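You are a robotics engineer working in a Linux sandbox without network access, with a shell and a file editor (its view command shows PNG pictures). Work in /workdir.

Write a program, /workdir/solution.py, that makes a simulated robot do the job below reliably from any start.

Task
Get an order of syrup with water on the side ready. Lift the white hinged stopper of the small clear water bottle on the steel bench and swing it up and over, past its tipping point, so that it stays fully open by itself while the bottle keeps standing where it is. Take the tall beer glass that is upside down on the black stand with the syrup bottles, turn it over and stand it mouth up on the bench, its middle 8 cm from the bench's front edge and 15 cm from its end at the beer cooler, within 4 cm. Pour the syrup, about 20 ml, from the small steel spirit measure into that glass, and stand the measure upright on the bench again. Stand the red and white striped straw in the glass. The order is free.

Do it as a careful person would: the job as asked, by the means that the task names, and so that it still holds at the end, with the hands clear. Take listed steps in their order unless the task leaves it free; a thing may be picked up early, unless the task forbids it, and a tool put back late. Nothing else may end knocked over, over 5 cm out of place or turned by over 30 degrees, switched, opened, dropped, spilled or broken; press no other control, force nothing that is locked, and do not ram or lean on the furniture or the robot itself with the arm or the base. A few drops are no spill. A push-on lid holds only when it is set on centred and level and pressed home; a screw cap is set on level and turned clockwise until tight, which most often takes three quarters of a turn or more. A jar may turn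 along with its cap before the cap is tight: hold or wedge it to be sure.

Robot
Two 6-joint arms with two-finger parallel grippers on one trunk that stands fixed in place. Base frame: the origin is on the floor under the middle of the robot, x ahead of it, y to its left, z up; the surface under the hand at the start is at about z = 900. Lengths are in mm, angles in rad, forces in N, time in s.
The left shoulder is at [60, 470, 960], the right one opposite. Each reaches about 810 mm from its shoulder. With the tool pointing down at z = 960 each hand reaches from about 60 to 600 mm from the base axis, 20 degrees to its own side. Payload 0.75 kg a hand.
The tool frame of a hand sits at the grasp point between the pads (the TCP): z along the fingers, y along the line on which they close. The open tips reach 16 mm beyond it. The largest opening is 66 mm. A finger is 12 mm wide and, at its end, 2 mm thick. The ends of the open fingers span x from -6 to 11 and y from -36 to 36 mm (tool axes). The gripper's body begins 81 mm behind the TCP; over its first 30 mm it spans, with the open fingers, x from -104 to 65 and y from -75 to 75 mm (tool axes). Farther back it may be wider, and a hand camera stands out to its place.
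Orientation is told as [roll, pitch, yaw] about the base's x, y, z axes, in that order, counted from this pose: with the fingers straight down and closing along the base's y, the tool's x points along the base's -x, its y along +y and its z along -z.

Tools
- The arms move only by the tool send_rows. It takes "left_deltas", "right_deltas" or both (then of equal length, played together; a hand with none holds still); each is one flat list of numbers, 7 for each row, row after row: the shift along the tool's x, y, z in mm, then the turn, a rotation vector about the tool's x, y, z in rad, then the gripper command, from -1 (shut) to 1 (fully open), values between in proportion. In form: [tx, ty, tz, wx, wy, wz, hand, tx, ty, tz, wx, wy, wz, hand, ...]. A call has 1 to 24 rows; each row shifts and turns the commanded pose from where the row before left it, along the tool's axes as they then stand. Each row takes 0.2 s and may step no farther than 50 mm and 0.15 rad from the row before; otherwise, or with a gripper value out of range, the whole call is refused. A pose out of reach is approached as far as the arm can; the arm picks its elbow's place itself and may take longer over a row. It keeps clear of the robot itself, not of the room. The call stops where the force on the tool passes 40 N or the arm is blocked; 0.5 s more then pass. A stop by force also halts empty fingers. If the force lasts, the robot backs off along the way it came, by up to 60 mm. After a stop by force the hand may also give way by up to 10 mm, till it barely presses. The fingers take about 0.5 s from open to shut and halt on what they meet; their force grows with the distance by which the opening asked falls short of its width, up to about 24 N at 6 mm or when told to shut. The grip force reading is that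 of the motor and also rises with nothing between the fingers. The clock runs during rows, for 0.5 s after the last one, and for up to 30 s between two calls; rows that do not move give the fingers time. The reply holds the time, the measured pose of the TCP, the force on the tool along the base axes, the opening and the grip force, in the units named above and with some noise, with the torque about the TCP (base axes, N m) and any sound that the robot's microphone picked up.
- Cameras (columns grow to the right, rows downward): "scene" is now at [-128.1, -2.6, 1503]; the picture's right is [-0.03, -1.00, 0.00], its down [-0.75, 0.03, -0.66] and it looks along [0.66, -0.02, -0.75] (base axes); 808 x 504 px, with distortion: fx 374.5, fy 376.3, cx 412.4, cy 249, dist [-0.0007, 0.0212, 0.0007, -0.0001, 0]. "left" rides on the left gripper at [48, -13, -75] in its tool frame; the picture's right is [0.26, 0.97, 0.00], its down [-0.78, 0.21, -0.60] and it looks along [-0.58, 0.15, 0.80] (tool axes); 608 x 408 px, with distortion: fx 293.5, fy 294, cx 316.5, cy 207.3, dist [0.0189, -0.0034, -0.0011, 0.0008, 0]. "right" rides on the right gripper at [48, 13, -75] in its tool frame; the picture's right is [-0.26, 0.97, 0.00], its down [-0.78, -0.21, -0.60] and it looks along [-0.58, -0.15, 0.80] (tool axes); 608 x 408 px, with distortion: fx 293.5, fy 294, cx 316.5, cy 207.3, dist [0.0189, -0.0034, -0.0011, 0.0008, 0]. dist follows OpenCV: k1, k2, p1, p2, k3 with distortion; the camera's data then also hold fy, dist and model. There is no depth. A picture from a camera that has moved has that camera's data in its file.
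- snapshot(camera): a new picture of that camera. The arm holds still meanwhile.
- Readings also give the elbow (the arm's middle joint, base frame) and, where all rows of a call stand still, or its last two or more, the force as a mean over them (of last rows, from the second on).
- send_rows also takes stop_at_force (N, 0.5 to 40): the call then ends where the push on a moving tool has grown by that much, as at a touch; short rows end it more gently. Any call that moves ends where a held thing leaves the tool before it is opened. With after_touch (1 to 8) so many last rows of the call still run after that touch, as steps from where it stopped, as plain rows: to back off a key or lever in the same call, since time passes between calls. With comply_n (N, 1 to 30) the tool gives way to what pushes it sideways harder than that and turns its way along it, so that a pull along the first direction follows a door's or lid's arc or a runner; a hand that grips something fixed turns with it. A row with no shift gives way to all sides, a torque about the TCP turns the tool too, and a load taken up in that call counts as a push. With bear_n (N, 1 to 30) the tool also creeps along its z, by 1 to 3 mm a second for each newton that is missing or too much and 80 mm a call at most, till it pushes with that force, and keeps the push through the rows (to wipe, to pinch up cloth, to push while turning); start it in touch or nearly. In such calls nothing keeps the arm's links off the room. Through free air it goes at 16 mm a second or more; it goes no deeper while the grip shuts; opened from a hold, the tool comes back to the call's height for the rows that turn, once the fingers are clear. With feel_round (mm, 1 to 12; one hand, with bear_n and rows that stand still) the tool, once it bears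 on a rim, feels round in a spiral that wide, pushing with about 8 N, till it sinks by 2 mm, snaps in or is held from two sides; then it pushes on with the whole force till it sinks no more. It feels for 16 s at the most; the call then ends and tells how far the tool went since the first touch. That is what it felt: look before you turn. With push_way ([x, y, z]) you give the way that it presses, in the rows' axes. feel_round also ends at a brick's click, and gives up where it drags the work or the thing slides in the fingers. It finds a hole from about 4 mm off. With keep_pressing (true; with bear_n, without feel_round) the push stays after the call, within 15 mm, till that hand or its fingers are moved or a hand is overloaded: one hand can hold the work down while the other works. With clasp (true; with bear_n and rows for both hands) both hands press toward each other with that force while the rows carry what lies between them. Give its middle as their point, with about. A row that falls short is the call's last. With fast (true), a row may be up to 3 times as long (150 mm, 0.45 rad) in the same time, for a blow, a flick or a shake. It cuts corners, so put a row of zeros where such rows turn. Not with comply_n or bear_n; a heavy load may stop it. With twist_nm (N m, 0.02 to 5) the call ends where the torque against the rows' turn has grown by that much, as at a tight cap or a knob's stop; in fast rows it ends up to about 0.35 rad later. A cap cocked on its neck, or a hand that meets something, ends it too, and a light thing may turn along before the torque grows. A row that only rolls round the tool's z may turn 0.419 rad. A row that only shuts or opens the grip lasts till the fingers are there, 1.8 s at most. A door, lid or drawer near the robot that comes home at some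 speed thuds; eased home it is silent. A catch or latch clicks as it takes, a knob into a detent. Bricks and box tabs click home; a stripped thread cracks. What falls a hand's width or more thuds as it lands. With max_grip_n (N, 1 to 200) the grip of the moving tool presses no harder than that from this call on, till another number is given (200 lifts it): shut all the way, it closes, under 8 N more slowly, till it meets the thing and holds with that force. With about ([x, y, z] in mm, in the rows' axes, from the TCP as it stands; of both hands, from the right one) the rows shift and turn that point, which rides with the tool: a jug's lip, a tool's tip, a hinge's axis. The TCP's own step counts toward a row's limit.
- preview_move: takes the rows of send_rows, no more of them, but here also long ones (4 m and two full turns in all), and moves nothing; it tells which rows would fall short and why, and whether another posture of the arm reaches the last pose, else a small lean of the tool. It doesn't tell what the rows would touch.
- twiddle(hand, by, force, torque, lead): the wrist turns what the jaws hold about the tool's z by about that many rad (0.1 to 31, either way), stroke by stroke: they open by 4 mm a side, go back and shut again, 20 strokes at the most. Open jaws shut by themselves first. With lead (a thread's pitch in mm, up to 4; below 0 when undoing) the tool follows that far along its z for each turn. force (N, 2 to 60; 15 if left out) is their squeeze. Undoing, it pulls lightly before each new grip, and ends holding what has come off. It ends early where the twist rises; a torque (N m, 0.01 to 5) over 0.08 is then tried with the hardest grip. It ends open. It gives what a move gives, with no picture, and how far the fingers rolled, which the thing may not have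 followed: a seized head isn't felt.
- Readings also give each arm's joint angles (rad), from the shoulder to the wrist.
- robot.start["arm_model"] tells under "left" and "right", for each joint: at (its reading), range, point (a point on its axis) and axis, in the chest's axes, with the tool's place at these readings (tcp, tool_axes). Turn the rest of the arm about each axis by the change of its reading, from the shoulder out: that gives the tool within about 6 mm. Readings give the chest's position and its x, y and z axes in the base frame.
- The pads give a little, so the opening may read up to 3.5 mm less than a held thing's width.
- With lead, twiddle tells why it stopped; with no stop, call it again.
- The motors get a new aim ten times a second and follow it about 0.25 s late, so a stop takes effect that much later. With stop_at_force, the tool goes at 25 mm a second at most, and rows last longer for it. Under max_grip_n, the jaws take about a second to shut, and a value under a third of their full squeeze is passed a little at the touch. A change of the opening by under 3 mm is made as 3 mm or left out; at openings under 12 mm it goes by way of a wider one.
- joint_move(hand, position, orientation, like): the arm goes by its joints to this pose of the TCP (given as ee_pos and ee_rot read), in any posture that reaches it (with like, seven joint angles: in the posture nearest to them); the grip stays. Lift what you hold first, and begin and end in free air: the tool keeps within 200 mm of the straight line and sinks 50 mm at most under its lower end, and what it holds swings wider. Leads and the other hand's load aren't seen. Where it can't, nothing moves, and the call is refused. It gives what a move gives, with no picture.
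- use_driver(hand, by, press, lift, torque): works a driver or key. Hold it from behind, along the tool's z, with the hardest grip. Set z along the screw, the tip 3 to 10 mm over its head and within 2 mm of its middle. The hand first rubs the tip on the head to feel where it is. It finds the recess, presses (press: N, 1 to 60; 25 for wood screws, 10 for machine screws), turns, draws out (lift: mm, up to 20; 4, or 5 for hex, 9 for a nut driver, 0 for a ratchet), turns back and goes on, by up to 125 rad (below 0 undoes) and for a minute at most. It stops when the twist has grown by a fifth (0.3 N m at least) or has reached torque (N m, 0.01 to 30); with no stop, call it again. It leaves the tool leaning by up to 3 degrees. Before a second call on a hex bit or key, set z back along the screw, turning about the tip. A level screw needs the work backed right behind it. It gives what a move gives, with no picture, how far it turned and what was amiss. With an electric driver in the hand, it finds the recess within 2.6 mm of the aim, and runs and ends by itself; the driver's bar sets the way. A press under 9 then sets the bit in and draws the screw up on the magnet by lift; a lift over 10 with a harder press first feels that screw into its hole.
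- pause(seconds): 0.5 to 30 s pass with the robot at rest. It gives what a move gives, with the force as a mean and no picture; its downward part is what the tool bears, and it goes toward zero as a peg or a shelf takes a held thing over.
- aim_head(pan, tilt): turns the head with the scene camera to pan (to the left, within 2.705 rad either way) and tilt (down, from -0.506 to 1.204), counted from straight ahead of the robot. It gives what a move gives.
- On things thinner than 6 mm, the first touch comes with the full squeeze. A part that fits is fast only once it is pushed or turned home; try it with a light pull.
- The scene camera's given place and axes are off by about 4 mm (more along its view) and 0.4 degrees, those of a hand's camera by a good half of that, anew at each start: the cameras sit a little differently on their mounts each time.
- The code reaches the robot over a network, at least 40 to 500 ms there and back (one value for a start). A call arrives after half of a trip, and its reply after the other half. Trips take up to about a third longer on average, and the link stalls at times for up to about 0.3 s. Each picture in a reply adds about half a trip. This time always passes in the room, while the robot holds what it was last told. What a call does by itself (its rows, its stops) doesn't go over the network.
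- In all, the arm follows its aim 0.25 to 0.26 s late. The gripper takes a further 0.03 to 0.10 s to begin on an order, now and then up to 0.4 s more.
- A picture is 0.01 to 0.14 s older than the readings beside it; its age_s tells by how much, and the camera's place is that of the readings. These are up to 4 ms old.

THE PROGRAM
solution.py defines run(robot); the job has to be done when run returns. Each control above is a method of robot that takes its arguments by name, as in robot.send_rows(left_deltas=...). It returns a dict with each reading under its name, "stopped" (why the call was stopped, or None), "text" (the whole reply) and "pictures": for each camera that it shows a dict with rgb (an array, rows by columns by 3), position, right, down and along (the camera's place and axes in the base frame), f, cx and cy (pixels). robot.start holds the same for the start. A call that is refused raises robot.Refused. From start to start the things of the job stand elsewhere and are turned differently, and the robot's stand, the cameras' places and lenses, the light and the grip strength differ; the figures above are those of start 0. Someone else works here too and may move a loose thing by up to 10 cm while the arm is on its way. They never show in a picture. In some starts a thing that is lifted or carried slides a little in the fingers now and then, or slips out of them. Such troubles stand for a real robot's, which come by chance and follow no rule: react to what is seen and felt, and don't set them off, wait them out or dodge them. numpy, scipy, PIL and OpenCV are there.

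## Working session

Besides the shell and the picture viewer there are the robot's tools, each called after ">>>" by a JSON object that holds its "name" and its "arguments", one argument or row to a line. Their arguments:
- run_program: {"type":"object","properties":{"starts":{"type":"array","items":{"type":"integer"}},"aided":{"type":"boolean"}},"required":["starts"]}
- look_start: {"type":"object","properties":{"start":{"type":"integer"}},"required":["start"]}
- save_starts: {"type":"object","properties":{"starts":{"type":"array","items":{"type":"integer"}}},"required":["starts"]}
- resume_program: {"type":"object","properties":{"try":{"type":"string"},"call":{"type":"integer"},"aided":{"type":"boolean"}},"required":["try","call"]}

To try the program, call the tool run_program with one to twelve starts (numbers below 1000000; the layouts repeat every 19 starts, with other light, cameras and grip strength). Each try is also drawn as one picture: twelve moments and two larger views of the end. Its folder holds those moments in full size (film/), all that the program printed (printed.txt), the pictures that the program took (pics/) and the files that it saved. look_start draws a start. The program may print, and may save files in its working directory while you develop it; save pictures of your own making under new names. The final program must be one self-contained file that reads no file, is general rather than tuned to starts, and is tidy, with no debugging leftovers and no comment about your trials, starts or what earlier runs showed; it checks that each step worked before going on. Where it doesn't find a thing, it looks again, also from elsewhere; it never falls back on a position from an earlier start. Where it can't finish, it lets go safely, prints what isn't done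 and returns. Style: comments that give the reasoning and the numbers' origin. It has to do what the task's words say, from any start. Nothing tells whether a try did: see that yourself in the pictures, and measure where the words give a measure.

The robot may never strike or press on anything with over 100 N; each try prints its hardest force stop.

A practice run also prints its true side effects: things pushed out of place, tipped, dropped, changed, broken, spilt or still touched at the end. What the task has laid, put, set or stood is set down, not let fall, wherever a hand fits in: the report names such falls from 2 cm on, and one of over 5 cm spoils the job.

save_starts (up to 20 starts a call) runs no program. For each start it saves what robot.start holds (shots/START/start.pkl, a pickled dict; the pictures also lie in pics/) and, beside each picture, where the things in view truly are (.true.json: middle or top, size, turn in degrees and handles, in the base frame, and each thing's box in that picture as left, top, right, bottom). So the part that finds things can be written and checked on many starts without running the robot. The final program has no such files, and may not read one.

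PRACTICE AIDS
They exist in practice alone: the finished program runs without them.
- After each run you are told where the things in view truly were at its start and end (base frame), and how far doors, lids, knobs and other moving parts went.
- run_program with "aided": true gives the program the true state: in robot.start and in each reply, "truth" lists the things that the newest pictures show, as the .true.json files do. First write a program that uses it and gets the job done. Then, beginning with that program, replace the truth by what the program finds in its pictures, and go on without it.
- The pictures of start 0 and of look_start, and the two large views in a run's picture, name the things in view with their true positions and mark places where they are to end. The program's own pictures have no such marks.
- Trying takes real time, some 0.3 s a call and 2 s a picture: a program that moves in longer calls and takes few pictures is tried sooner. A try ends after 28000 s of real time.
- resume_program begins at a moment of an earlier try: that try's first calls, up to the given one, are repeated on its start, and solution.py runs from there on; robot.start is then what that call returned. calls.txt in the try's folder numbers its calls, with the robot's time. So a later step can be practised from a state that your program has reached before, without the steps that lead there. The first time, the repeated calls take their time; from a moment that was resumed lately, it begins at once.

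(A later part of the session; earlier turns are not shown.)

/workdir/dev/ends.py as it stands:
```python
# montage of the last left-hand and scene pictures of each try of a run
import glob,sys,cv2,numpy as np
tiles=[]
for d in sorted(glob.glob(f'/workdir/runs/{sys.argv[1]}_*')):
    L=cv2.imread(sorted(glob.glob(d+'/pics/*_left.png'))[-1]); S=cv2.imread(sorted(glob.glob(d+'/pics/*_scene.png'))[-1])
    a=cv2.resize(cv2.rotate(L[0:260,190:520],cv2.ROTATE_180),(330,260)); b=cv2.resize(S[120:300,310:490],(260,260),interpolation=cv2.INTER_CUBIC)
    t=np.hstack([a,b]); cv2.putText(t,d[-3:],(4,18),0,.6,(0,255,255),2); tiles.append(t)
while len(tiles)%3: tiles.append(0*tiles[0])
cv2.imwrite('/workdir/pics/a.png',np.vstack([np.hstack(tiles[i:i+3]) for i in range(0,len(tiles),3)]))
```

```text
truly, at the start (base frame, mm): swing stopper middle [498.0, -20.0, 1143.0], turned to 0.0 degrees (shut 0.0, open 125.0); tall beer glass middle [588.0, 451.0, 979.0], turned 75.0 degrees; steel work bench top [670.0, -460.0, 900.0], turned -90.0 degrees; spirit measure middle [502.0, 73.0, 944.0], turned -46.0 degrees; paper straw middle [354.0, -115.0, 903.0], turned -133.0 degrees; black steel stand middle [784.0, 620.0, 450.0], turned -90.0 degrees; water flow lever middle [485.0, 563.0, 1274.0], turned to 80.0 degrees (shut 0.0, open 90.0); faceted tumbler middle [446.0, 601.0, 1021.0], turned -80.0 degrees; chilled water tap handle middle [453.0, 598.0, 1339.0], turned to 0.0 degrees (shut 0.0, open 48.0); paper towel middle [469.0, 638.0, 971.0], its own corners [[396.0, 775.0, 973.0], [396.0, 519.0, 947.0], [542.0, 512.0, 950.0], [542.0, 775.0, 974.0]], 96% lying open; drip tray grid middle [469.0, 651.0, 970.0], turned -90.0 degrees; beer tap handle middle [453.0, 683.0,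 1345.0], turned to 0.0 degrees (shut 0.0, open 48.0); syrup bottle cap middle [666.0, 431.0, 1206.0], turned -48.0 degrees; bar spoon middle [585.0, -360.0, 904.0], turned -90.0 degrees; peach syrup bottle middle [666.0, 431.0, 1058.0], turned -48.0 degrees; braided beer hose middle [452.0, 512.0, 768.0]
truly, at the end (base frame, mm): swing stopper middle [471.0, -21.0, 1088.0], turned to 125.0 degrees (shut 0.0, open 125.0); tall beer glass middle [394.0, 142.0, 979.0], turned -7.0 degrees; spirit measure middle [500.0, 201.0, 944.0], turned -43.0 degrees; paper straw middle [387.0, 133.0, 1010.0], turned -127.0 degrees; black steel stand middle [784.0, 620.0, 450.0], turned -90.0 degrees; small water bottle middle [498.0, -22.0, 1023.0], turned -92.0 degrees; syrup bottle cap middle [666.0, 431.0, 1206.0], turned -48.0 degrees; card reader cancel key middle [605.0, 206.0, 925.0], slid to -0.0 (shut 0.0, open 2.0); card reader zero key middle [607.0, 190.0, 925.0], slid to -0.0 (shut 0.0, open 2.0); card reader seven key middle [621.0, 208.0, 928.0], slid to -0.0 (shut 0.0, open 2.0); chilled water tap handle middle [453.0, 598.0, 1339.0], turned to 0.0 degrees (shut 0.0, open 48.0); card reader enter key middle [609.0, 173.0, 925.0], slid to -0.0 (shut 0.0, open 2.0); card reader eight key middle [623.0, 192.0, 928.0], slid to -0.0 (shut 0.0, open 2.0); peach syrup bottle middle [666.0, 431.0, 1058.0], turned -48.0 degrees; card reader four key middle [637.0, 211.0, 931.0], slid to -0.0 (shut 0.0, open 2.0); faceted tumbler middle [446.0, 601.0, 1021.0], turned -80.0 degrees
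truly, parts that move: swing stopper turns from 0 (shut) to 125 (open) degrees: 0 at the start, 0 to 125 on the way, 125 at the end; water flow lever turns from 0 (shut) to 90 (open) degrees: 80 at the start, 80 to 80 on the way, 80 at the end; chilled water tap handle turns from 0 (shut) to 48 (open) degrees: 0 at the start, 0 to 0 on the way, 0 at the end; beer tap handle turns from 0 (shut) to 48 (open) degrees: 0 at the start, 0 to 0 on the way, 0 at the end; card reader zero key slides from 0 (shut) to 2 (open) mm: -0 at the start, -0 to -0 on the way, -0 at the end; card reader enter key slides from 0 (shut) to 2 (open) mm: -0 at the start, -0 to -0 on the way, -0 at the end; card reader cancel key slides from 0 (shut) to 2 (open) mm: -0 at the start, -0 to -0 on the way, -0 at the end; card reader seven key slides from 0 (shut) to 2 (open) mm: -0 at the start, -0 to -0 on the way, -0 at the end
The order is ready.

start 256: the program ran to its end; ended at 530 s after 213 calls; force stops 0; side effects: none; picture: runs/050_start256/film.png
truly, at the start (base frame, mm): swing stopper middle [498.0, -20.0, 1143.0], turned to 0.0 degrees (shut 0.0, open 125.0); tall beer glass middle [588.0, 451.0, 979.0], turned 75.0 degrees; steel work bench top [670.0, -460.0, 900.0], turned -90.0 degrees; spirit measure middle [463.0, 65.0, 944.0], turned 157.0 degrees; paper straw middle [369.0, -175.0, 903.0], turned -141.0 degrees; black steel stand middle [784.0, 620.0, 450.0], turned -90.0 degrees; water flow lever middle [485.0, 563.0, 1274.0], turned to 80.0 degrees (shut 0.0, open 90.0); faceted tumbler middle [446.0, 601.0, 1021.0], turned -80.0 degrees; chilled water tap handle middle [453.0, 598.0, 1339.0], turned to 0.0 degrees (shut 0.0, open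 48.0); paper towel middle [469.0, 638.0, 971.0], its own corners [[396.0, 775.0, 973.0], [396.0, 519.0, 947.0], [542.0, 512.0, 950.0], [542.0, 775.0, 974.0]], 96% lying open; drip tray grid middle [469.0, 651.0, 970.0], turned -90.0 degrees; beer tap handle middle [453.0, 683.0, 1345.0], turned to 0.0 degrees (shut 0.0, open 48.0); syrup bottle cap middle [666.0, 431.0, 1206.0], turned -48.0 degrees; bar spoon middle [585.0, -360.0, 904.0], turned -90.0 degrees; peach syrup bottle middle [666.0, 431.0, 1058.0], turned -48.0 degrees; braided beer hose middle [452.0, 512.0, 768.0]
truly, at the end (base frame, mm): swing stopper middle [470.0, -19.0, 1088.0], turned to 125.0 degrees (shut 0.0, open 125.0); tall beer glass middle [389.0, 139.0, 979.0], turned -5.0 degrees; spirit measure middle [499.0, 206.0, 944.0], turned 154.0 degrees; paper straw middle [380.0, 132.0, 1010.0], turned -144.0 degrees; black steel stand middle [784.0, 620.0, 450.0], turned -90.0 degrees; small water bottle middle [497.0, -20.0, 1023.0], turned -93.0 degrees; syrup bottle cap middle [666.0, 431.0, 1206.0], turned -48.0 degrees; card reader cancel key middle [605.0, 206.0, 925.0], slid to -0.0 (shut 0.0, open 2.0); card reader zero key middle [607.0, 190.0, 925.0], slid to -0.0 (shut 0.0, open 2.0); card reader seven key middle [621.0, 208.0, 928.0], slid to -0.0 (shut 0.0, open 2.0); card reader enter key middle [609.0, 173.0, 925.0], slid to -0.0 (shut 0.0, open 2.0); card reader eight key middle [623.0, 192.0, 928.0], slid to -0.0 (shut 0.0, open 2.0); chilled water tap handle middle [453.0, 598.0, 1339.0], turned to 0.0 degrees (shut 0.0, open 48.0); card reader four key middle [637.0, 211.0, 931.0], slid to -0.0 (shut 0.0, open 2.0); peach syrup bottle middle [666.0, 431.0, 1058.0], turned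 -48.0 degrees; card reader nine key middle [626.0, 176.0, 928.0], slid to -0.0 (shut 0.0, open 2.0)
truly, parts that move: swing stopper turns from 0 (shut) to 125 (open) degrees: 0 at the start, 0 to 125 on the way, 125 at the end; water flow lever turns from 0 (shut) to 90 (open) degrees: 80 at the start, 80 to 80 on the way, 80 at the end; chilled water tap handle turns from 0 (shut) to 48 (open) degrees: 0 at the start, 0 to 0 on the way, 0 at the end; beer tap handle turns from 0 (shut) to 48 (open) degrees: 0 at the start, 0 to 0 on the way, 0 at the end; bucket bail turns from 0 (shut) to 170 (open) degrees: -0 at the start, -0 to -0 on the way, -0 at the end; card reader cancel key slides from 0 (shut) to 2 (open) mm: -0 at the start, -0 to -0 on the way, -0 at the end; card reader zero key slides from 0 (shut) to 2 (open) mm: -0 at the start, -0 to -0 on the way, -0 at the end; card reader enter key slides from 0 (shut) to 2 (open) mm: -0 at the start, -0 to -0 on the way, -0 at the end
The order is ready.

start 257: the program ran to its end; ended at 417 s after 193 calls; force stops 0; side effects: none; picture: runs/050_start257/film.png
truly, at the start (base frame, mm): swing stopper middle [448.0, -20.0, 1143.0], turned to 0.0 degrees (shut 0.0, open 125.0); tall beer glass middle [538.0, 451.0, 979.0], turned 75.0 degrees; steel work bench top [620.0, -460.0, 900.0], turned -90.0 degrees; spirit measure middle [436.0, 194.0, 944.0], turned 106.0 degrees; paper straw middle [285.0, -140.0, 903.0], turned 96.0 degrees; black steel stand middle [733.0, 620.0, 450.0], turned -90.0 degrees; faceted tumbler middle [396.0, 601.0, 1021.0], turned -80.0 degrees; paper towel middle [419.0, 638.0, 971.0], its own corners [[346.0, 775.0, 973.0], [346.0, 519.0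, 947.0], [492.0, 512.0, 950.0], [492.0, 775.0, 974.0]], 96% lying open; drip tray grid middle [419.0, 651.0, 970.0], turned -90.0 degrees; syrup bottle cap middle [616.0, 431.0, 1206.0], turned -48.0 degrees; peach syrup bottle middle [616.0, 431.0, 1058.0], turned -48.0 degrees; bar spoon middle [535.0, -360.0, 904.0], turned -90.0 degrees; syrup bottle cap middle [701.0, 432.0, 1206.0], turned -28.0 degrees; braided beer hose middle [402.0, 512.0, 768.0]; tongs middle [625.0, -436.0, 915.0], turned -90.0 degrees; strawberry syrup bottle middle [701.0, 432.0, 1058.0], turned -28.0 degrees
truly, at the end (base frame, mm): swing stopper middle [423.0, -20.0, 1088.0], turned to 125.0 degrees (shut 0.0, open 125.0); tall beer glass middle [338.0, 137.0, 979.0], turned -7.0 degrees; spirit measure middle [436.0, 194.0, 944.0], turned 107.0 degrees; paper straw middle [331.0, 128.0, 1010.0], turned -138.0 degrees; black steel stand middle [733.0, 620.0, 450.0], turned -90.0 degrees; small water bottle middle [450.0, -21.0, 1023.0], turned -91.0 degrees; syrup bottle cap middle [616.0, 431.0, 1206.0], turned -48.0 degrees; card reader cancel key middle [555.0, 206.0, 925.0], slid to -0.0 (shut 0.0, open 2.0); card reader zero key middle [557.0, 190.0, 925.0], slid to -0.0 (shut 0.0, open 2.0); card reader seven key middle [571.0, 208.0, 928.0], slid to -0.0 (shut 0.0, open 2.0); card reader enter key middle [559.0, 173.0, 925.0], slid to -0.0 (shut 0.0, open 2.0); card reader eight key middle [573.0, 192.0, 928.0], slid to -0.0 (shut 0.0, open 2.0); chilled water tap handle middle [403.0, 598.0, 1339.0], turned to 0.0 degrees (shut 0.0, open 48.0); peach syrup bottle middle [616.0, 431.0, 1058.0], turned -48.0 degrees; card reader four key middle [587.0, 211.0, 931.0], slid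 to -0.0 (shut 0.0, open 2.0); card reader nine key middle [576.0, 176.0, 928.0], slid to -0.0 (shut 0.0, open 2.0)
truly, parts that move: swing stopper turns from 0 (shut) to 125 (open) degrees: 0 at the start, 0 to 125 on the way, 125 at the end; chilled water tap handle turns from 0 (shut) to 48 (open) degrees: 0 at the start, 0 to 0 on the way, 0 at the end; beer tap handle turns from 0 (shut) to 48 (open) degrees: 0 at the start, 0 to 0 on the way, 0 at the end; card reader cancel key slides from 0 (shut) to 2 (open) mm: -0 at the start, -0 to -0 on the way, -0 at the end; card reader zero key slides from 0 (shut) to 2 (open) mm: -0 at the start, -0 to -0 on the way, -0 at the end; card reader enter key slides from 0 (shut) to 2 (open) mm: -0 at the start, -0 to -0 on the way, -0 at the end; card reader seven key slides from 0 (shut) to 2 (open) mm: -0 at the start, -0 to -0 on the way, -0 at the end; card reader eight key slides from 0 (shut) to 2 (open) mm: -0 at the start, -0 to -0 on the way, -0 at the end
The order is ready.
```

```bash
cd /workdir/dev; cmp final_h.py ../solution.py && echo same; python3 ends.py 050; python3 vol.py 050; ls /workdir
```

```text
same
239 width 42.5 depth 16.4 -> 23 ml
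247 width 48.2 depth 15.1 -> 28 ml
248 width 41.1 depth 17.4 -> 23 ml
249 width 44.1 depth 15.8 -> 24 ml
250 width 40.9 depth 18.1 -> 24 ml
251 width 43.6 depth 16.9 -> 25 ml
252 width 43.1 depth 14.0 -> 20 ml
253 width 40.4 depth 16.6 -> 21 ml
254 width 42.2 depth 16.9 -> 24 ml
255 width 43.4 depth 14.7 -> 22 ml
256 width 45.5 depth 17.4 -> 28 ml
257 width 45.3 depth 14.8 -> 24 ml
dev
pics
runs
shots
solution.py
start0
tab.py
```

View /workdir/pics/a.png

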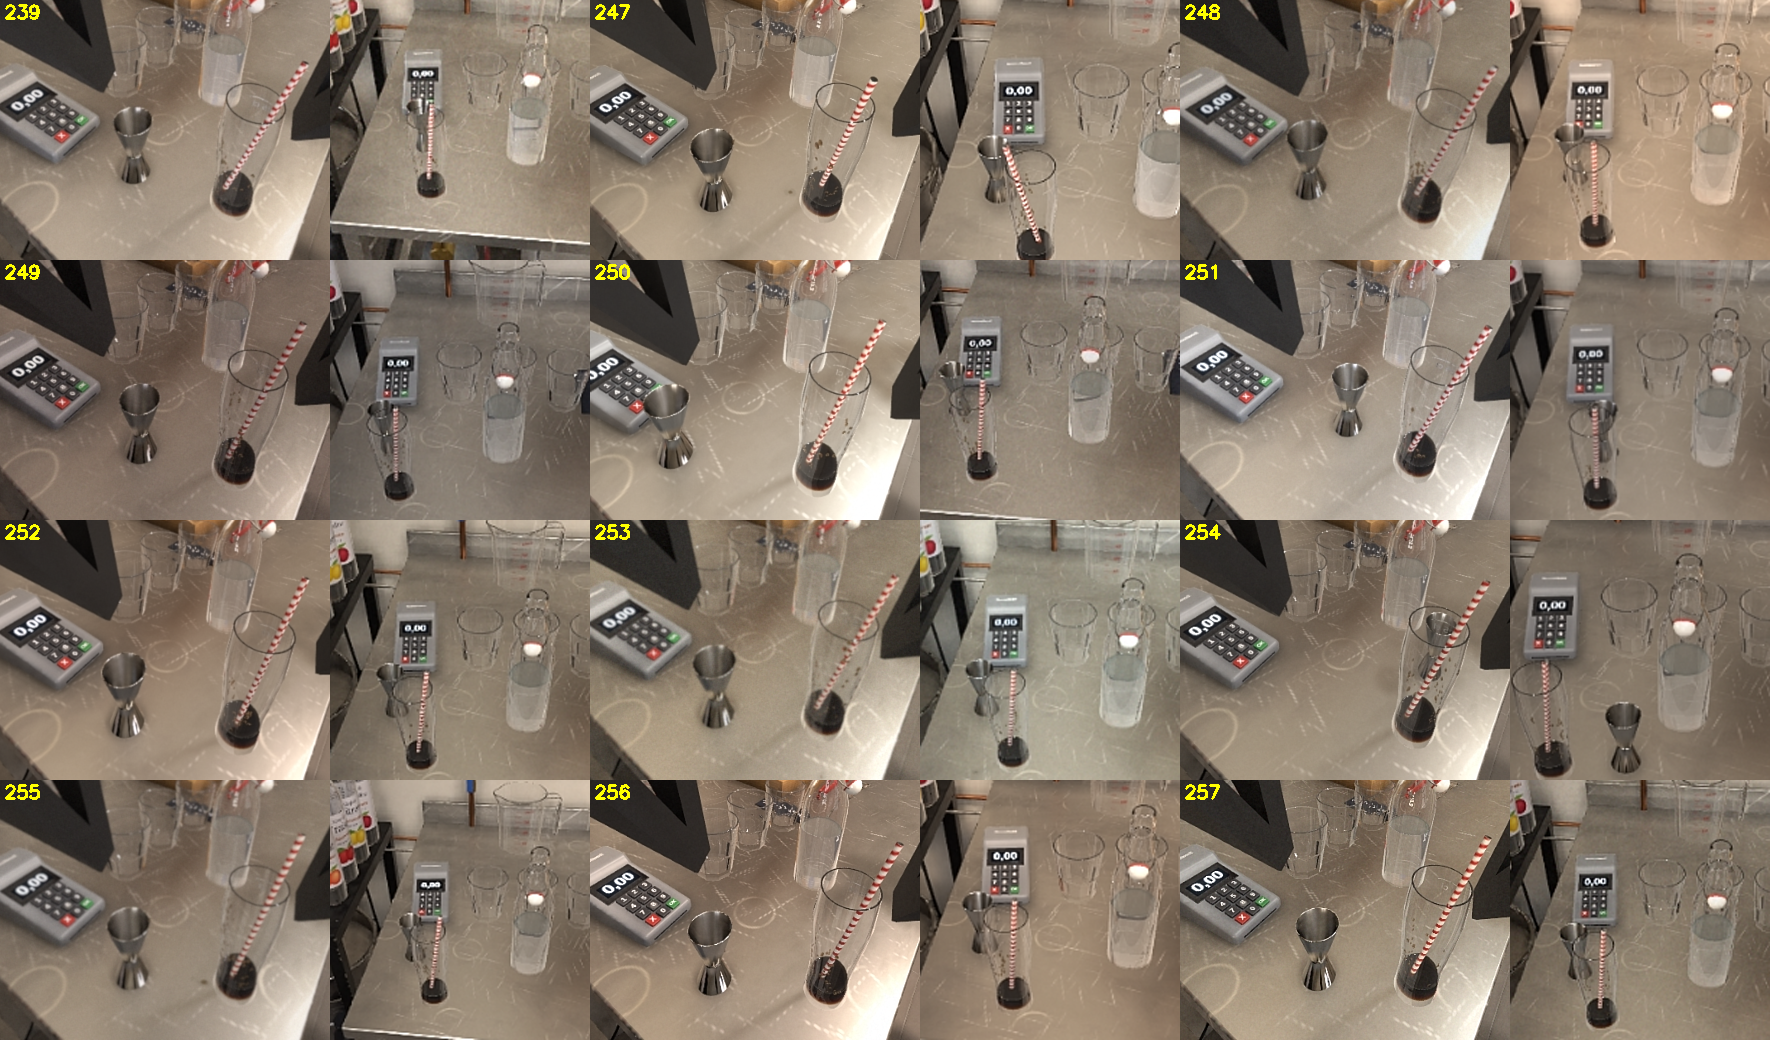

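```bash
cd /workdir; ls runs | tail -20; ls runs/050_start239; cat runs/050_start239/printed.txt; echo ----; cat runs/048_start239/printed.txt; wc solution.py
```

```text
048_start243
048_start244
048_start245
048_start246
049_start0
049_start11
049_start3
049_start7
050_start239
050_start247
050_start248
050_start249
050_start250
050_start251
050_start252
050_start253
050_start254
050_start255
050_start256
050_start257
calls.txt
film
film.png
pics
printed.txt
solution.py
The order is ready.
----
Breaking off stand_straw: the straw isn't where it was.
Breaking off stand_straw: there is no clear way to take the straw.
Breaking off stand_straw: there is no clear way to take the straw.
Breaking off stand_straw: there is no clear way to take the straw.
Breaking off stand_straw: there is no clear way to take the straw.
Not done: the straw stands in the glass.
 1907 12652 96624 solution.py
```

```bash
cd /workdir; tail -40 runs/050_start239/calls.txt | cut -c1-200; echo; grep -n "" runs/048_start239/calls.txt | tail -5 | cut -c1-200; ls runs/050_start239/pics | tail -20
```

```text
143 359.1 s snapshot
144 359.6 s snapshot
145 360.1 s snapshot
146 366.2 s send_rows
147 371.9 s send_rows
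148 373.0 s send_rows
149 375.2 s send_rows
150 375.5 s snapshot
151 376.0 s snapshot
152 377.9 s send_rows
153 379.4 s send_rows
154 380.8 s send_rows
155 382.2 s send_rows
156 383.5 s send_rows
157 387.5 s send_rows
158 389.4 s send_rows
159 391.8 s send_rows
160 393.8 s send_rows
161 399.5 s send_rows
162 405.1 s send_rows
163 406.3 s send_rows
164 408.4 s send_rows
165 411.1 s send_rows
166 411.4 s snapshot
167 411.9 s snapshot
168 413.8 s send_rows
169 419.5 s send_rows
170 421.1 s send_rows
171 421.4 s snapshot
172 424.4 s send_rows
173 427.0 s send_rows
174 428.9 s send_rows
175 431.5 s send_rows
176 433.0 s send_rows
177 438.8 s send_rows
178 441.6 s send_rows
179 443.0 s send_rows
180 443.3 s snapshot
181 443.8 s snapshot
182 444.3 s snapshot

186:186 456.5 s send_rows
187:187 458.2 s send_rows
188:188 458.5 s snapshot
189:189 459.0 s snapshot
190:190 459.5 s snapshot
176_left.json
176_left.png
177_right.json
177_right.png
182_scene.json
182_scene.png
183_right.json
183_right.png
199_left.json
199_left.png
200_scene.json
200_scene.png
204_left.json
204_left.png
214_scene.json
214_scene.png
215_left.json
215_left.png
216_right.json
216_right.png
```

```bash
cd /workdir; sed -n 1,520p solution.py
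```

```text
"""Gets an order of syrup with water on the side ready. Lengths are in mm, in the base frame.

The arms' readings are off by degrees, so arms and cameras are first calibrated on the scratches
of the bench. Then the program repeats: look at everything with the hands clear, and do the first
thing that isn't so yet. The left hand holds the bottle while the right one swings the stopper;
the left hand turns the glass over and pours; either hand stands the straw in the glass.
"""
import copy
import warnings
from collections import Counter
from contextlib import suppress
from itertools import product

import cv2
import numpy as np
from scipy.ndimage import maximum_filter, uniform_filter1d
from scipy.optimize import least_squares, minimize
from scipy.spatial.distance import cdist
from scipy.spatial.transform import Rotation

TOP = 900.0                                # height of the bench and of the black stand
EY, UP = np.eye(3)[1:]
FINGERS_DOWN = np.diag([-1.0, 1.0, -1.0])  # the tool's axes at roll = pitch = yaw = 0
FULL_GAP = 66.0                            # the fingers' largest opening


# --- Geometry and pictures -----------------------------------------------------------------

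class Trouble(Exception):
    """A step can't go on as planned."""


def unit(v):
    return v / np.linalg.norm(v, axis=-1, keepdims=True)


def cross(a, b):
    """Cross products along the last axis; several times faster than numpy's for short lists."""
    return a[..., [1, 2, 0]] * b[..., [2, 0, 1]] - a[..., [2, 0, 1]] * b[..., [1, 2, 0]]


def turn(vector):
    """Rotation matrix of a rotation vector."""
    return cv2.Rodrigues(np.array(vector, float))[0]


def turn_of(matrix):
    return Rotation.from_matrix(matrix).as_rotvec()


def squared(matrix):
    """The rotation nearest to a matrix of rounded axes."""
    u, _, vt = np.linalg.svd(matrix)
    return u @ vt


def heading(yaw):
    return np.array([np.cos(np.radians(yaw)), np.sin(np.radians(yaw)), 0.0])


def aim(yaw, down, roll=0.0):
    """Tool axes for fingers that point toward yaw and so far down (degrees).

    At roll 0 the jaws close level and the hand's camera is underneath; at 180 it is on top.
    """
    yaw, down, roll = np.radians([yaw, down - 90.0, roll])
    return turn(yaw * UP) @ turn(down * EY) @ FINGERS_DOWN @ turn(roll * UP)


def level(yaw, axis, lean=0.0):
    """Tool axes toward yaw that stand a held thing upright, or lean its foot forward by so many degrees."""
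    return aim(yaw, np.degrees(np.arctan2(-axis[2], abs(axis[0]))) - lean, 180 * (axis[0] > 0))


def yaw_of(way):
    return np.degrees(np.arctan2(way[1], way[0]))


def back(pose, distance):
    """A pose, which is the TCP's place and the tool's axes, drawn back along its fingers."""
    return pose[0] - distance * pose[1][:, 2], pose[1]


def raised(pose, height):
    return pose[0] + height * UP, pose[1]


def angle_between(a, b):
    return np.degrees(np.arccos(np.clip(unit(a) @ unit(b), -1.0, 1.0)))


class View:
    """A picture with its camera. The calibration keeps place and axes up to date."""

    def __init__(self, name, picture):
        self.name, self.rgb = name, np.asarray(picture["rgb"])
        self.told_place = np.array(picture["position"], float)
        self.told_axes = squared(np.array([picture[k] for k in ("right", "down", "along")], float).T)
        self.place, self.axes = self.told_place, self.told_axes
        self.focal = np.array([picture["f"], picture.get("fy", picture["f"])], float)
        self.centre = np.array([picture["cx"], picture["cy"]], float)
        self.dist = np.array(picture.get("dist", np.zeros(5)), float)
        # On a log scale, contrasts don't depend on the brightness of the light.
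        self.grey = np.log(cv2.cvtColor(self.rgb, cv2.COLOR_RGB2GRAY).astype(np.float32) + 10)
        self.free = np.ones(self.grey.shape, np.uint8)  # 0 where the robot hides the room
        self.free[:3] = self.free[-3:] = self.free[:, :3] = self.free[:, -3:] = 0
        self.joints, self.fields = None, {}

    def pixels(self, points):
        local = (np.asarray(points, float) - self.place) @ self.axes
        depth = np.maximum(local[..., 2], 1e-3)
        x, y = np.clip(local[..., 0] / depth, -2, 2), np.clip(local[..., 1] / depth, -2, 2)
        k1, k2, p1, p2, k3 = self.dist
        r = x * x + y * y
        gain = 1 + r * (k1 + r * (k2 + r * k3))
        return np.stack([x * gain + 2 * p1 * x * y + p2 * (r + 2 * x * x),
                         y * gain + 2 * p2 * x * y + p1 * (r + 2 * y * y)], -1) * self.focal + self.centre

    def sample(self, image, points):
        """Values of an image of this view at a grid of points in the room."""
        uv = self.pixels(points).astype(np.float32)
        return cv2.remap(image, uv[..., 0], uv[..., 1], cv2.INTER_LINEAR)

    def hide(self, points, margin=4):
        """Marks the outline of a convex part of the robot as hiding the room."""
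        points = points[(points - self.place) @ self.axes[:, 2] > 3]
        if len(points) >= 3:
            hull = cv2.convexHull(np.rint(self.pixels(points)).astype(np.int32))
            cv2.fillConvexPoly(self.free, hull, 0)
            cv2.polylines(self.free, [hull], True, 0, 2 * margin + 1)


def at_height(place, rays, z):
    """Where rays from a place meet the level z."""
    return place + rays * ((z - place[..., 2]) / rays[..., 2])[..., None]


def level_grid(x0, x1, y0, y1, step, z=TOP):
    x, y = np.meshgrid(np.arange(x0, x1, step), np.arange(y0, y1, step), indexing="ij")
    return np.stack([x, y, np.full(x.shape, z)], -1)


def in_batches(score, items):
    """The scores of many items, a few hundred at a time: thousands at once take half a gigabyte."""
    return np.concatenate([score(items[first:first + 200]) for first in range(0, len(items), 200)])


def around(place, reach):
    """Places 3 mm apart on the level of this one."""
    return place + level_grid(-reach, reach + 1, -reach, reach + 1, 3.0, 0.0).reshape(-1, 3)


# --- The arm -------------------------------------------------------------------------------

REAL_JOINTS = [0, 1, 3, 4, 5, 6]  # the third of the seven readings is a dummy
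# From commanded against read joint angles: friction makes a joint trail by PLAY on either side
# of where gravity leaves it (SAG). Each is a fixed part and a part per metre of the hand's lever.
PLAY = np.array([[3.0, 2.0, 8.0, 3.0, 4.0, 4.0], [0, 37, 0, 0, 0, 0]]) / 1000
SAG = np.array([[0.0, -6.0, 6.0, 0.0, 0.0, 0.0], [0, 57, 0, 52, 27, 0]]) / 1000
# The hand's shape in tool axes, from the task's figures and from pictures of one hand taken by
# the other. A finger is a V frame, given as sections (z, x from, x to, inner y, outer y).
FINGER = [(16, -4, 10, 0, 3), (0, -10, 15, 1, 8), (-20, -19, 23, 2, 14),
          (-40, -27, 30, 3, 21), (-60, -30, 31, 3, 24)]
HAND_BLOCKS = [((-31, 31), (-75, 75), (-97, -66)),       # rail
               ((31, 65), (-28, 28), (-92, -64)),        # camera
               ((-110, -62), (-23, 23), (-138, -92)),    # bracket opposite the camera
               ((-62, 26), (-22, 22), (-138, -100))]     # motor


def block_points(block):
    """Points no more than 22 mm apart on the faces of a box."""
    sides = [np.linspace(a, b, int(np.ceil((b - a) / 22)) + 1) for a, b in block]
    points = np.stack(np.meshgrid(*sides), -1).reshape(-1, 3)
    return points[np.isin(points, np.ravel(block)).any(1)]


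def finger_points(gap, side):
    return np.array([[x, side * (gap / 2 + y), z] for z, *s in FINGER for x in s[:2] for y in s[2:]], float)


HAND_POINTS = np.vstack([block_points(block) for block in HAND_BLOCKS])
NO_LOAD = np.zeros((0, 4))


def levers(tcp, tool, points, axes):
    """The lever in metres about each joint of the hand's weight, which lies 100 behind the TCP."""
    return cross(tcp - 100 * tool[:, 2] - points, axes)[:, 2] / 1000


class Arm:
    """One arm. Its joints and poses are the true ones: the readings, corrected by errors.

    errors holds the six joints' offsets, the foot's shift (x, y, z) and lean (about x, y), and
    how far the second to fifth joint flex for each metre of the hand's lever.
    """

    def __init__(self, robot, side):
        self.robot, self.side = robot, side
        model, chest = robot.start["arm_model"][side], np.array(robot.start["chest position"])
        self.model_at, self.limits, points, axes = (
            np.array(model[key], float)[REAL_JOINTS] for key in ("at", "range", "point", "axis"))
        self.model_points, self.model_axes = points + chest, unit(axes)
        self.model_tcp, self.model_tool = model["tcp"] + chest, squared(np.array(model["tool_axes"]).T)
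        view = View(side, robot.start["pictures"][side])
        self.mount_place = self.model_tool.T @ (view.place - self.model_tcp)
        self.mount_axes = self.model_tool.T @ view.axes
        self.errors = np.zeros(15)
        self.way, self.bias = np.zeros(6), np.zeros((2, 6))  # each joint's last direction; see follow
        self.command, self.grip = self.model_at.copy(), 1.0
        self.thing = self.foot = self.axis = None  # what is held, with its foot and axis in tool axes
        self.load = NO_LOAD  # balls (centre in tool axes, radius) that outline it
        self.origin, self.trail = None, []  # where its foot was taken from, and the joints passed since
        self.read(robot.start)
        self.ideal = copy.copy(self)  # the arm as its controller takes it to be

    def read(self, reply):
        self.reading = np.array(reply[self.side + "_joint angles"], float)[REAL_JOINTS]
        self.gap = reply[self.side + "_finger_gap"]

    def _check_grip(self):
        if self.thing and self.gap < self.thing.gaps[0]:
            name, self.thing, self.load = self.thing.name, None, NO_LOAD
            raise Trouble(f"the {name} has slipped out of the fingers")

    @property
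    def offset(self):
        return self.errors[:6]

    @property
    def joints(self):
        return self.reading + self.offset

    def chain(self, joints, errors=None):
        """The TCP, the tool's axes, and each joint's point and axis."""
        rotation, shift, points, axes = np.eye(3), np.zeros(3), np.empty((6, 3)), np.empty((6, 3))
        for i, angle in enumerate(joints - self.model_at):
            points[i], axes[i] = rotation @ self.model_points[i] + shift, rotation @ self.model_axes[i]
            rotation = rotation @ turn(self.model_axes[i] * angle)
            shift = points[i] - rotation @ self.model_points[i]
        errors = self.errors if errors is None else errors
        tcp, tool = rotation @ self.model_tcp + shift, rotation @ self.model_tool
        spins = axes * (np.r_[0, errors[11:], 0] * levers(tcp, tool, points, axes))[:, None]
        spins[0] = errors[9], errors[10], 0
        return tcp + errors[6:9] + cross(spins, tcp - points).sum(0), turn(spins.sum(0)) @ tool, points, axes

    def pose(self, joints=None):
        return self.chain(self.joints if joints is None else joints)[:2]

    def solve(self, place, tool, near):
        """The joints for a pose, in the posture of near; None if it is out of reach."""
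        joints = np.array(near, float)
        for _ in range(30):
            tcp, now, points, axes = self.chain(joints)
            error = np.r_[(place - tcp) / 300, turn_of(tool @ now.T)]  # 300 mm count as 1 rad
            if np.abs(error).max() < 1e-4:
                return joints
            jacobian = np.r_[cross(axes, tcp - points).T / 300, axes.T]
            step = jacobian.T @ np.linalg.solve(jacobian @ jacobian.T + 1e-5 * np.eye(6), error)
            joints += step * min(1.0, 0.6 / np.abs(step).max())
        return None

    def slack(self, joints):
        """How near any joint comes to the end of its range."""
        motor = np.asarray(joints) - self.offset
        return np.minimum(motor - self.limits[:, 0], self.limits[:, 1] - motor).min()

    def postures(self, place, tool):
        """The joints for a pose with the elbow up, for either bend of the wrist."""
        wrist = place - 200 * tool[:, 2] - self.model_points[1]  # the wrist is 200 behind the TCP
        if np.linalg.norm(wrist) > 595:  # upper arm 306 and forearm 300, not quite straight
            return []
        waist = np.arctan2(wrist[1], wrist[0]) * self.model_axes[0, 2]
        joints = self.solve(place, tool, [waist, 0.0, 1.6, 0.5, 0.8, 0.0])
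        if joints is None or joints[2] < 0.1:
            return []
        both = [(j + np.pi) % (2 * np.pi) - np.pi
                for j in (joints, joints * [1, 1, 1, 1, -1, 1] + [0, 0, 0, np.pi, 0, np.pi])]
        both = [self.solve(place, tool, j) for j in both]
        return [j for j in both if j is not None and self.slack(j) > 0.04]

    def track(self, poses, near):
        """The joints along poses; None where one is out of reach, or wrist or elbow would straighten."""
        path = []
        for place, tool in poses:
            joints = self.solve(place, tool, near)
            if joints is None or self.slack(joints) < 0.01 or joints[4] * np.sign(near[4]) < 0.12 or joints[2] < 0.35:
                return None
            path.append(joints)
            near = joints
        return path

    def balls(self, joints, gap, load=None, fingers=True):
        """Points with radii that outline the arm, its hand and its load."""
        tcp, tool, points, _ = self.chain(joints)
        hand = np.vstack([HAND_POINTS] + [finger_points(gap, side) for side in (-1, 1) if fingers])
        local = np.vstack([np.c_[hand, np.zeros(len(hand))], [[0, 0, -150, 36], [0, 0, -190, 40]],
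                           self.load if load is None else load])
        shoulder, elbow, wrist = points[1], points[2], points[4]
        share = np.linspace(0, 1, 9)[:, None]
        links = np.vstack([np.c_[wrist + (elbow - wrist) * share, [40] * 4 + [30] * 5],
                           np.c_[elbow + (shoulder - elbow) * share[:6], [38] * 6]])
        return np.vstack([np.c_[tcp + local[:, :3] @ tool.T, local[:, 3]], links])

    def hull(self):
        """A few large balls that cover the arm as it stands."""
        tcp, tool = self.pose()
        hand = np.array([(0, 0, -15, 30 + self.gap / 4), (0, -45, -78, 46), (0, 45, -78, 46), (45, 0, -78, 34),
                         (-85, 0, -115, 40), (-20, 0, -120, 48)])
        return np.vstack([np.c_[tcp + hand[:, :3] @ tool.T, hand[:, 3]], self.balls(self.joints, 0)[-15:]])

    def _rows(self, commands):
        """Rows that lead the command through these motor angles, each within 50 mm and 0.15 rad."""
        rows, (place, tool) = [], self.ideal.pose(self.command)
        for command in commands:
            goal, goal_tool = self.ideal.pose(command)
            spin = turn_of(tool.T @ goal_tool)
            count = int(span((place, tool), (goal, goal_tool), 48, 0.145)) + 1
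            shift = (goal - place) / count
            for _ in range(count):
                rows.append([*(tool.T @ shift), *(spin / count), self.grip])
                tool = tool @ turn(spin / count)
            place, tool, self.command = goal, goal_tool, command
        return np.array(rows)

    def _command_for(self, joints):
        """The motor angles to ask for, so that the arm comes to rest at these joints."""
        factors = np.array([np.ones(6), levers(*self.chain(joints))])
        sag, play = (SAG * factors).sum(0), (PLAY * np.abs(factors)).sum(0)
        bias = (self.bias[0] * (1 - self.way) + self.bias[1] * (1 + self.way)) / 2
        return joints - self.offset - sag - bias + play * self.way

    def _send(self, rows, **options):
        for first in range(0, len(rows), 24):
            reply = self.robot.send_rows(
                **{self.side + "_deltas": rows[first:first + 24].ravel().tolist()}, **options)
            self.read(reply)
            if reply["stopped"] or self.thing and self.gap < self.thing.gaps[0]:
                self.command = self.reading
                self.jump(self.joints)
                raise Trouble(f"the {self.side} arm was stopped: {reply['stopped']}")

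    def jump(self, joints):
        """A move by the joints. Rows are relative; this also tells where the command now stands."""
        self.way = np.zeros(6)
        command = self._command_for(joints)
        place, tool = self.ideal.pose(command)
        with warnings.catch_warnings():
            warnings.simplefilter("ignore")  # a level hand has no unique angles; any will do
            angles = Rotation.from_matrix(tool @ FINGERS_DOWN).as_euler("xyz")
        reply = self.robot.joint_move(hand=self.side, position=place.tolist(), orientation=angles.tolist(),
                                      like=np.insert(command, 2, 0.0).tolist())
        self.read(reply)
        self.command = command
        self.trail.append(joints)
        self._check_grip()
        if reply["stopped"] or np.abs(self.joints - joints).max() > 0.5:
            self.command = self.reading
            raise Trouble(f"the {self.side} arm didn't reach its posture: {reply['stopped']}")

    def follow(self, path, learn=1.0):
        """Plays joint vectors, one a row, with friction and sag fed forward.

        What a joint still lacks at the end is learnt as a bias for its direction, and half of
        it for the other. Nothing must be learnt where the hand may bear on something.
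        """
        commands, before, start = [], self.joints, self.reading
        for joints in path:
            self.way = np.clip(self.way + (joints - before) / 0.002, -1, 1)  # friction turns round in 0.004 rad
            commands.append(self._command_for(joints))
            before = joints
        self._send(self._rows(commands))
        self.trail += path[5:-1:6] + path[-1:]
        lack = np.clip(self.joints - path[-1], -0.03, 0.03)
        lack *= learn * ((np.abs(self.reading - start) > 0.004) | (np.abs(lack) > 0.0025))
        self.bias += lack * (0.75 + 0.25 * np.array([-self.way, self.way]))

    def line(self, place, tool=None, speed=100.0, spin=0.5, learn=1.0):
        """Goes straight to a pose, easing in and out; speeds are peaks, per second."""
        start = self.pose()
        self.sweep(eased(start, (place, start[1] if tool is None else tool), speed, spin), learn)

    def sweep(self, poses, learn=1.0):
        """Passes through poses that lie 0.2 s apart."""
        path = self.track(poses, self.joints)
        if path is None:
            raise Trouble(f"the {self.side} arm has no way to {np.round(poses[-1][0])}")
        self.follow(path, learn)

    def go(self, place, tool=None, speed=100.0, spin=0.5, within=1.5):
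        """A straight move, then small ones until the hand is within so many mm."""
        tool = self.pose()[1] if tool is None else tool
        for _ in range(5):
            self.line(place, tool, speed, spin)
            tcp, now = self.pose()
            if np.linalg.norm(tcp - place) < within and np.linalg.norm(turn_of(now.T @ tool)) < 0.01 * within:
                return
            speed, spin = min(speed, 30.0), min(spin, 0.2)

    def touch_down(self, place, tool, beyond):
        """Lowers the hand to where it should bear on the bench, and on; tells whether it met something."""
        self.go(place + 14 * UP, tool, 50)
        self.line(place + 7 * UP, tool, 20)  # learns how the joints trail on the way down
        for depth in np.arange(0.0, beyond + 4, 4):
            self.line(place - depth * UP, tool, 15, learn=0)
            lag = self.pose()[0][2] - place[2] + depth
            if lag > 3.5:  # in free air it is under 2
                self.line(place + (lag - depth - 1) * UP, tool, 15, learn=0)
                return True
        return False

    def swing(self, goal):
        """Goes straight in joint space, with steps that keep the tool near the limits for a row."""
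        start = self.joints
        count = int(np.max(np.abs(goal - start) / [0.07, 0.07, 0.09, 0.12, 0.1, 0.14]) * 1.5) + 2
        path = [start + (goal - start) * share for share in ease(count)]
        if min(abs(joints[4]) for joints in [start] + path) > 0.25:
            return self.follow(path, 0.4)  # at speed, much of what is lacking is chance
        # With the wrist nearly straight, tool poses don't tell the posture: go by the joints,
        # in short legs so that the way stays the one that was checked.
        legs = int(np.max(np.abs(goal - start) / [0.6, 0.6, 0.6, 1.3, 0.9, 1.8])) + 1
        for leg in range(1, legs + 1):
            joints = start + (goal - start) * leg / legs
            if abs(joints[4]) < 0.12:
                joints[4] = np.copysign(0.12, goal[4])
            self.jump(joints)

    def set_gap(self, gap, force=200.0, wait=1):
        """Opens or shuts the fingers; returns the opening that they came to."""
        self.grip = float(np.clip(2 * gap / FULL_GAP - 1, -1, 1))
        self._send(np.array([[0.0] * 6 + [self.grip]] * wait), max_grip_n=force)
        return self.gap

    def hold(self, thing, foot, axis):
        """Notes how a thing lies in the hand, from its foot and axis in the room.

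        The flat pads centre it between them and turn it into their plane.
        """
        tcp, tool = self.pose()
        self.thing, self.foot, self.axis = thing, tool.T @ (foot - tcp) * [1, 0, 1], unit(tool.T @ axis * [1, 0, 1])
        self.load = thing.load(self.foot, self.axis)

    def held(self):
        """The held thing's foot and axis in the room."""
        tcp, tool = self.pose()
        return tcp + tool @ self.foot, tool @ self.axis

    def take(self, thing, foot, axis, force=200.0):
        """Shuts the fingers, which takes up to a second, and checks that the thing is between them."""
        if not thing.gaps[0] <= self.set_gap(0, force, 5) <= thing.gaps[1]:
            raise Trouble(f"the fingers shut to {self.gap} mm, so not on the {thing.name}")
        self.hold(thing, foot, axis)
        self.origin, self.trail = foot, [self.joints]

    def release(self, gap=FULL_GAP):
        self.thing, self.load = None, NO_LOAD
        self.set_gap(gap, wait=4)


def ease(count):
    share = np.arange(1, count + 1) / count
    return share * share * (3 - 2 * share)


def between(start, goal, shares):
    spin = turn_of(goal[1] @ start[1].T)
    return [(start[0] + (goal[0] - start[0]) * share, turn(spin * share) @ start[1]) for share in shares]


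def span(start, goal, shift, spin):
    """How many steps of at most this shift and spin lie between two poses."""
    return max(np.linalg.norm(goal[0] - start[0]) / shift, np.linalg.norm(turn_of(goal[1] @ start[1].T)) / spin)


def eased(start, goal, speed, spin):
    """Poses 0.2 s apart from start to goal. The easing peaks at 1.5 times the mean speed."""
    seconds = 1.5 * span(start, goal, speed, spin)
    return between(start, goal, ease(max(2, int(np.ceil(seconds / 0.2)))))


# --- Calibration ---------------------------------------------------------------------------

CELL = 1.5  # mm a pixel in the views of the bench from above


def scratches(view, grid, reach, corner):
    """The fine texture of the bench as seen from above, and where it can be seen."""
    seen = (view.sample(view.free, grid) > 0) & (np.linalg.norm(grid - view.place, axis=-1) < reach)
    seen &= (grid[..., 0] > corner[0] + 6) & (grid[..., 1] < corner[1] - 2)  # the gleam of the edges wanders
    seen = cv2.erode(seen.astype(np.uint8), np.ones((7, 7), np.uint8))
    grey = view.sample(view.grey, grid)
    # Scratches are 2 mm wide and 2 % brighter than the steel. Anything much stronger is a thing on
    # the bench, which would match at a wrong place: above all the straw, one stripe off.
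    fine = cv2.GaussianBlur(grey, (0, 0), 1.0) - cv2.GaussianBlur(grey, (0, 0), 3.5)
    seen &= cv2.GaussianBlur(fine * fine, (0, 0), 3.0) < 0.045 ** 2
    return np.tanh(fine / 0.02) * seen, seen


class Calibration:
    """Finds the joints' offsets and the cameras' mounts by matching the bench's scratches.

    The readings are off by degrees, but by constant joint offsets. A scratch that the scene
    camera and a hand's camera both see must lie at one place on the bench, and a few pictures
    from unlike postures then fix all offsets and mounts to about a millimetre.
    """

    # Expected size of each unknown, from the task's figures: the scene camera's shift and turn,
    # then for each arm its errors and its camera's shift and turn.
    ARM_SPREAD = np.r_[[0.012] * 3, [0.06] * 3, [1.5] * 3, [0.006] * 2, [0.012, 0.02, 0.06, 0.06]]
    SPREAD = np.r_[4, 4, 10, [0.007] * 3, np.tile(np.r_[ARM_SPREAD, 2, 2, 5, [0.004] * 3], 2)]

    def __init__(self, arms, scene, corner):
        self.arms, self.scene, self.corner = arms, scene, corner
        self.values, self.matches = np.zeros(len(self.SPREAD)), []

    def share(self, name, values):
        return values[6:27] if name == "left" else values[27:]

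    def camera(self, view, values):
        if view.name == "scene":
            return view.told_place + view.told_axes @ values[:3], view.told_axes @ turn(values[3:6])
```

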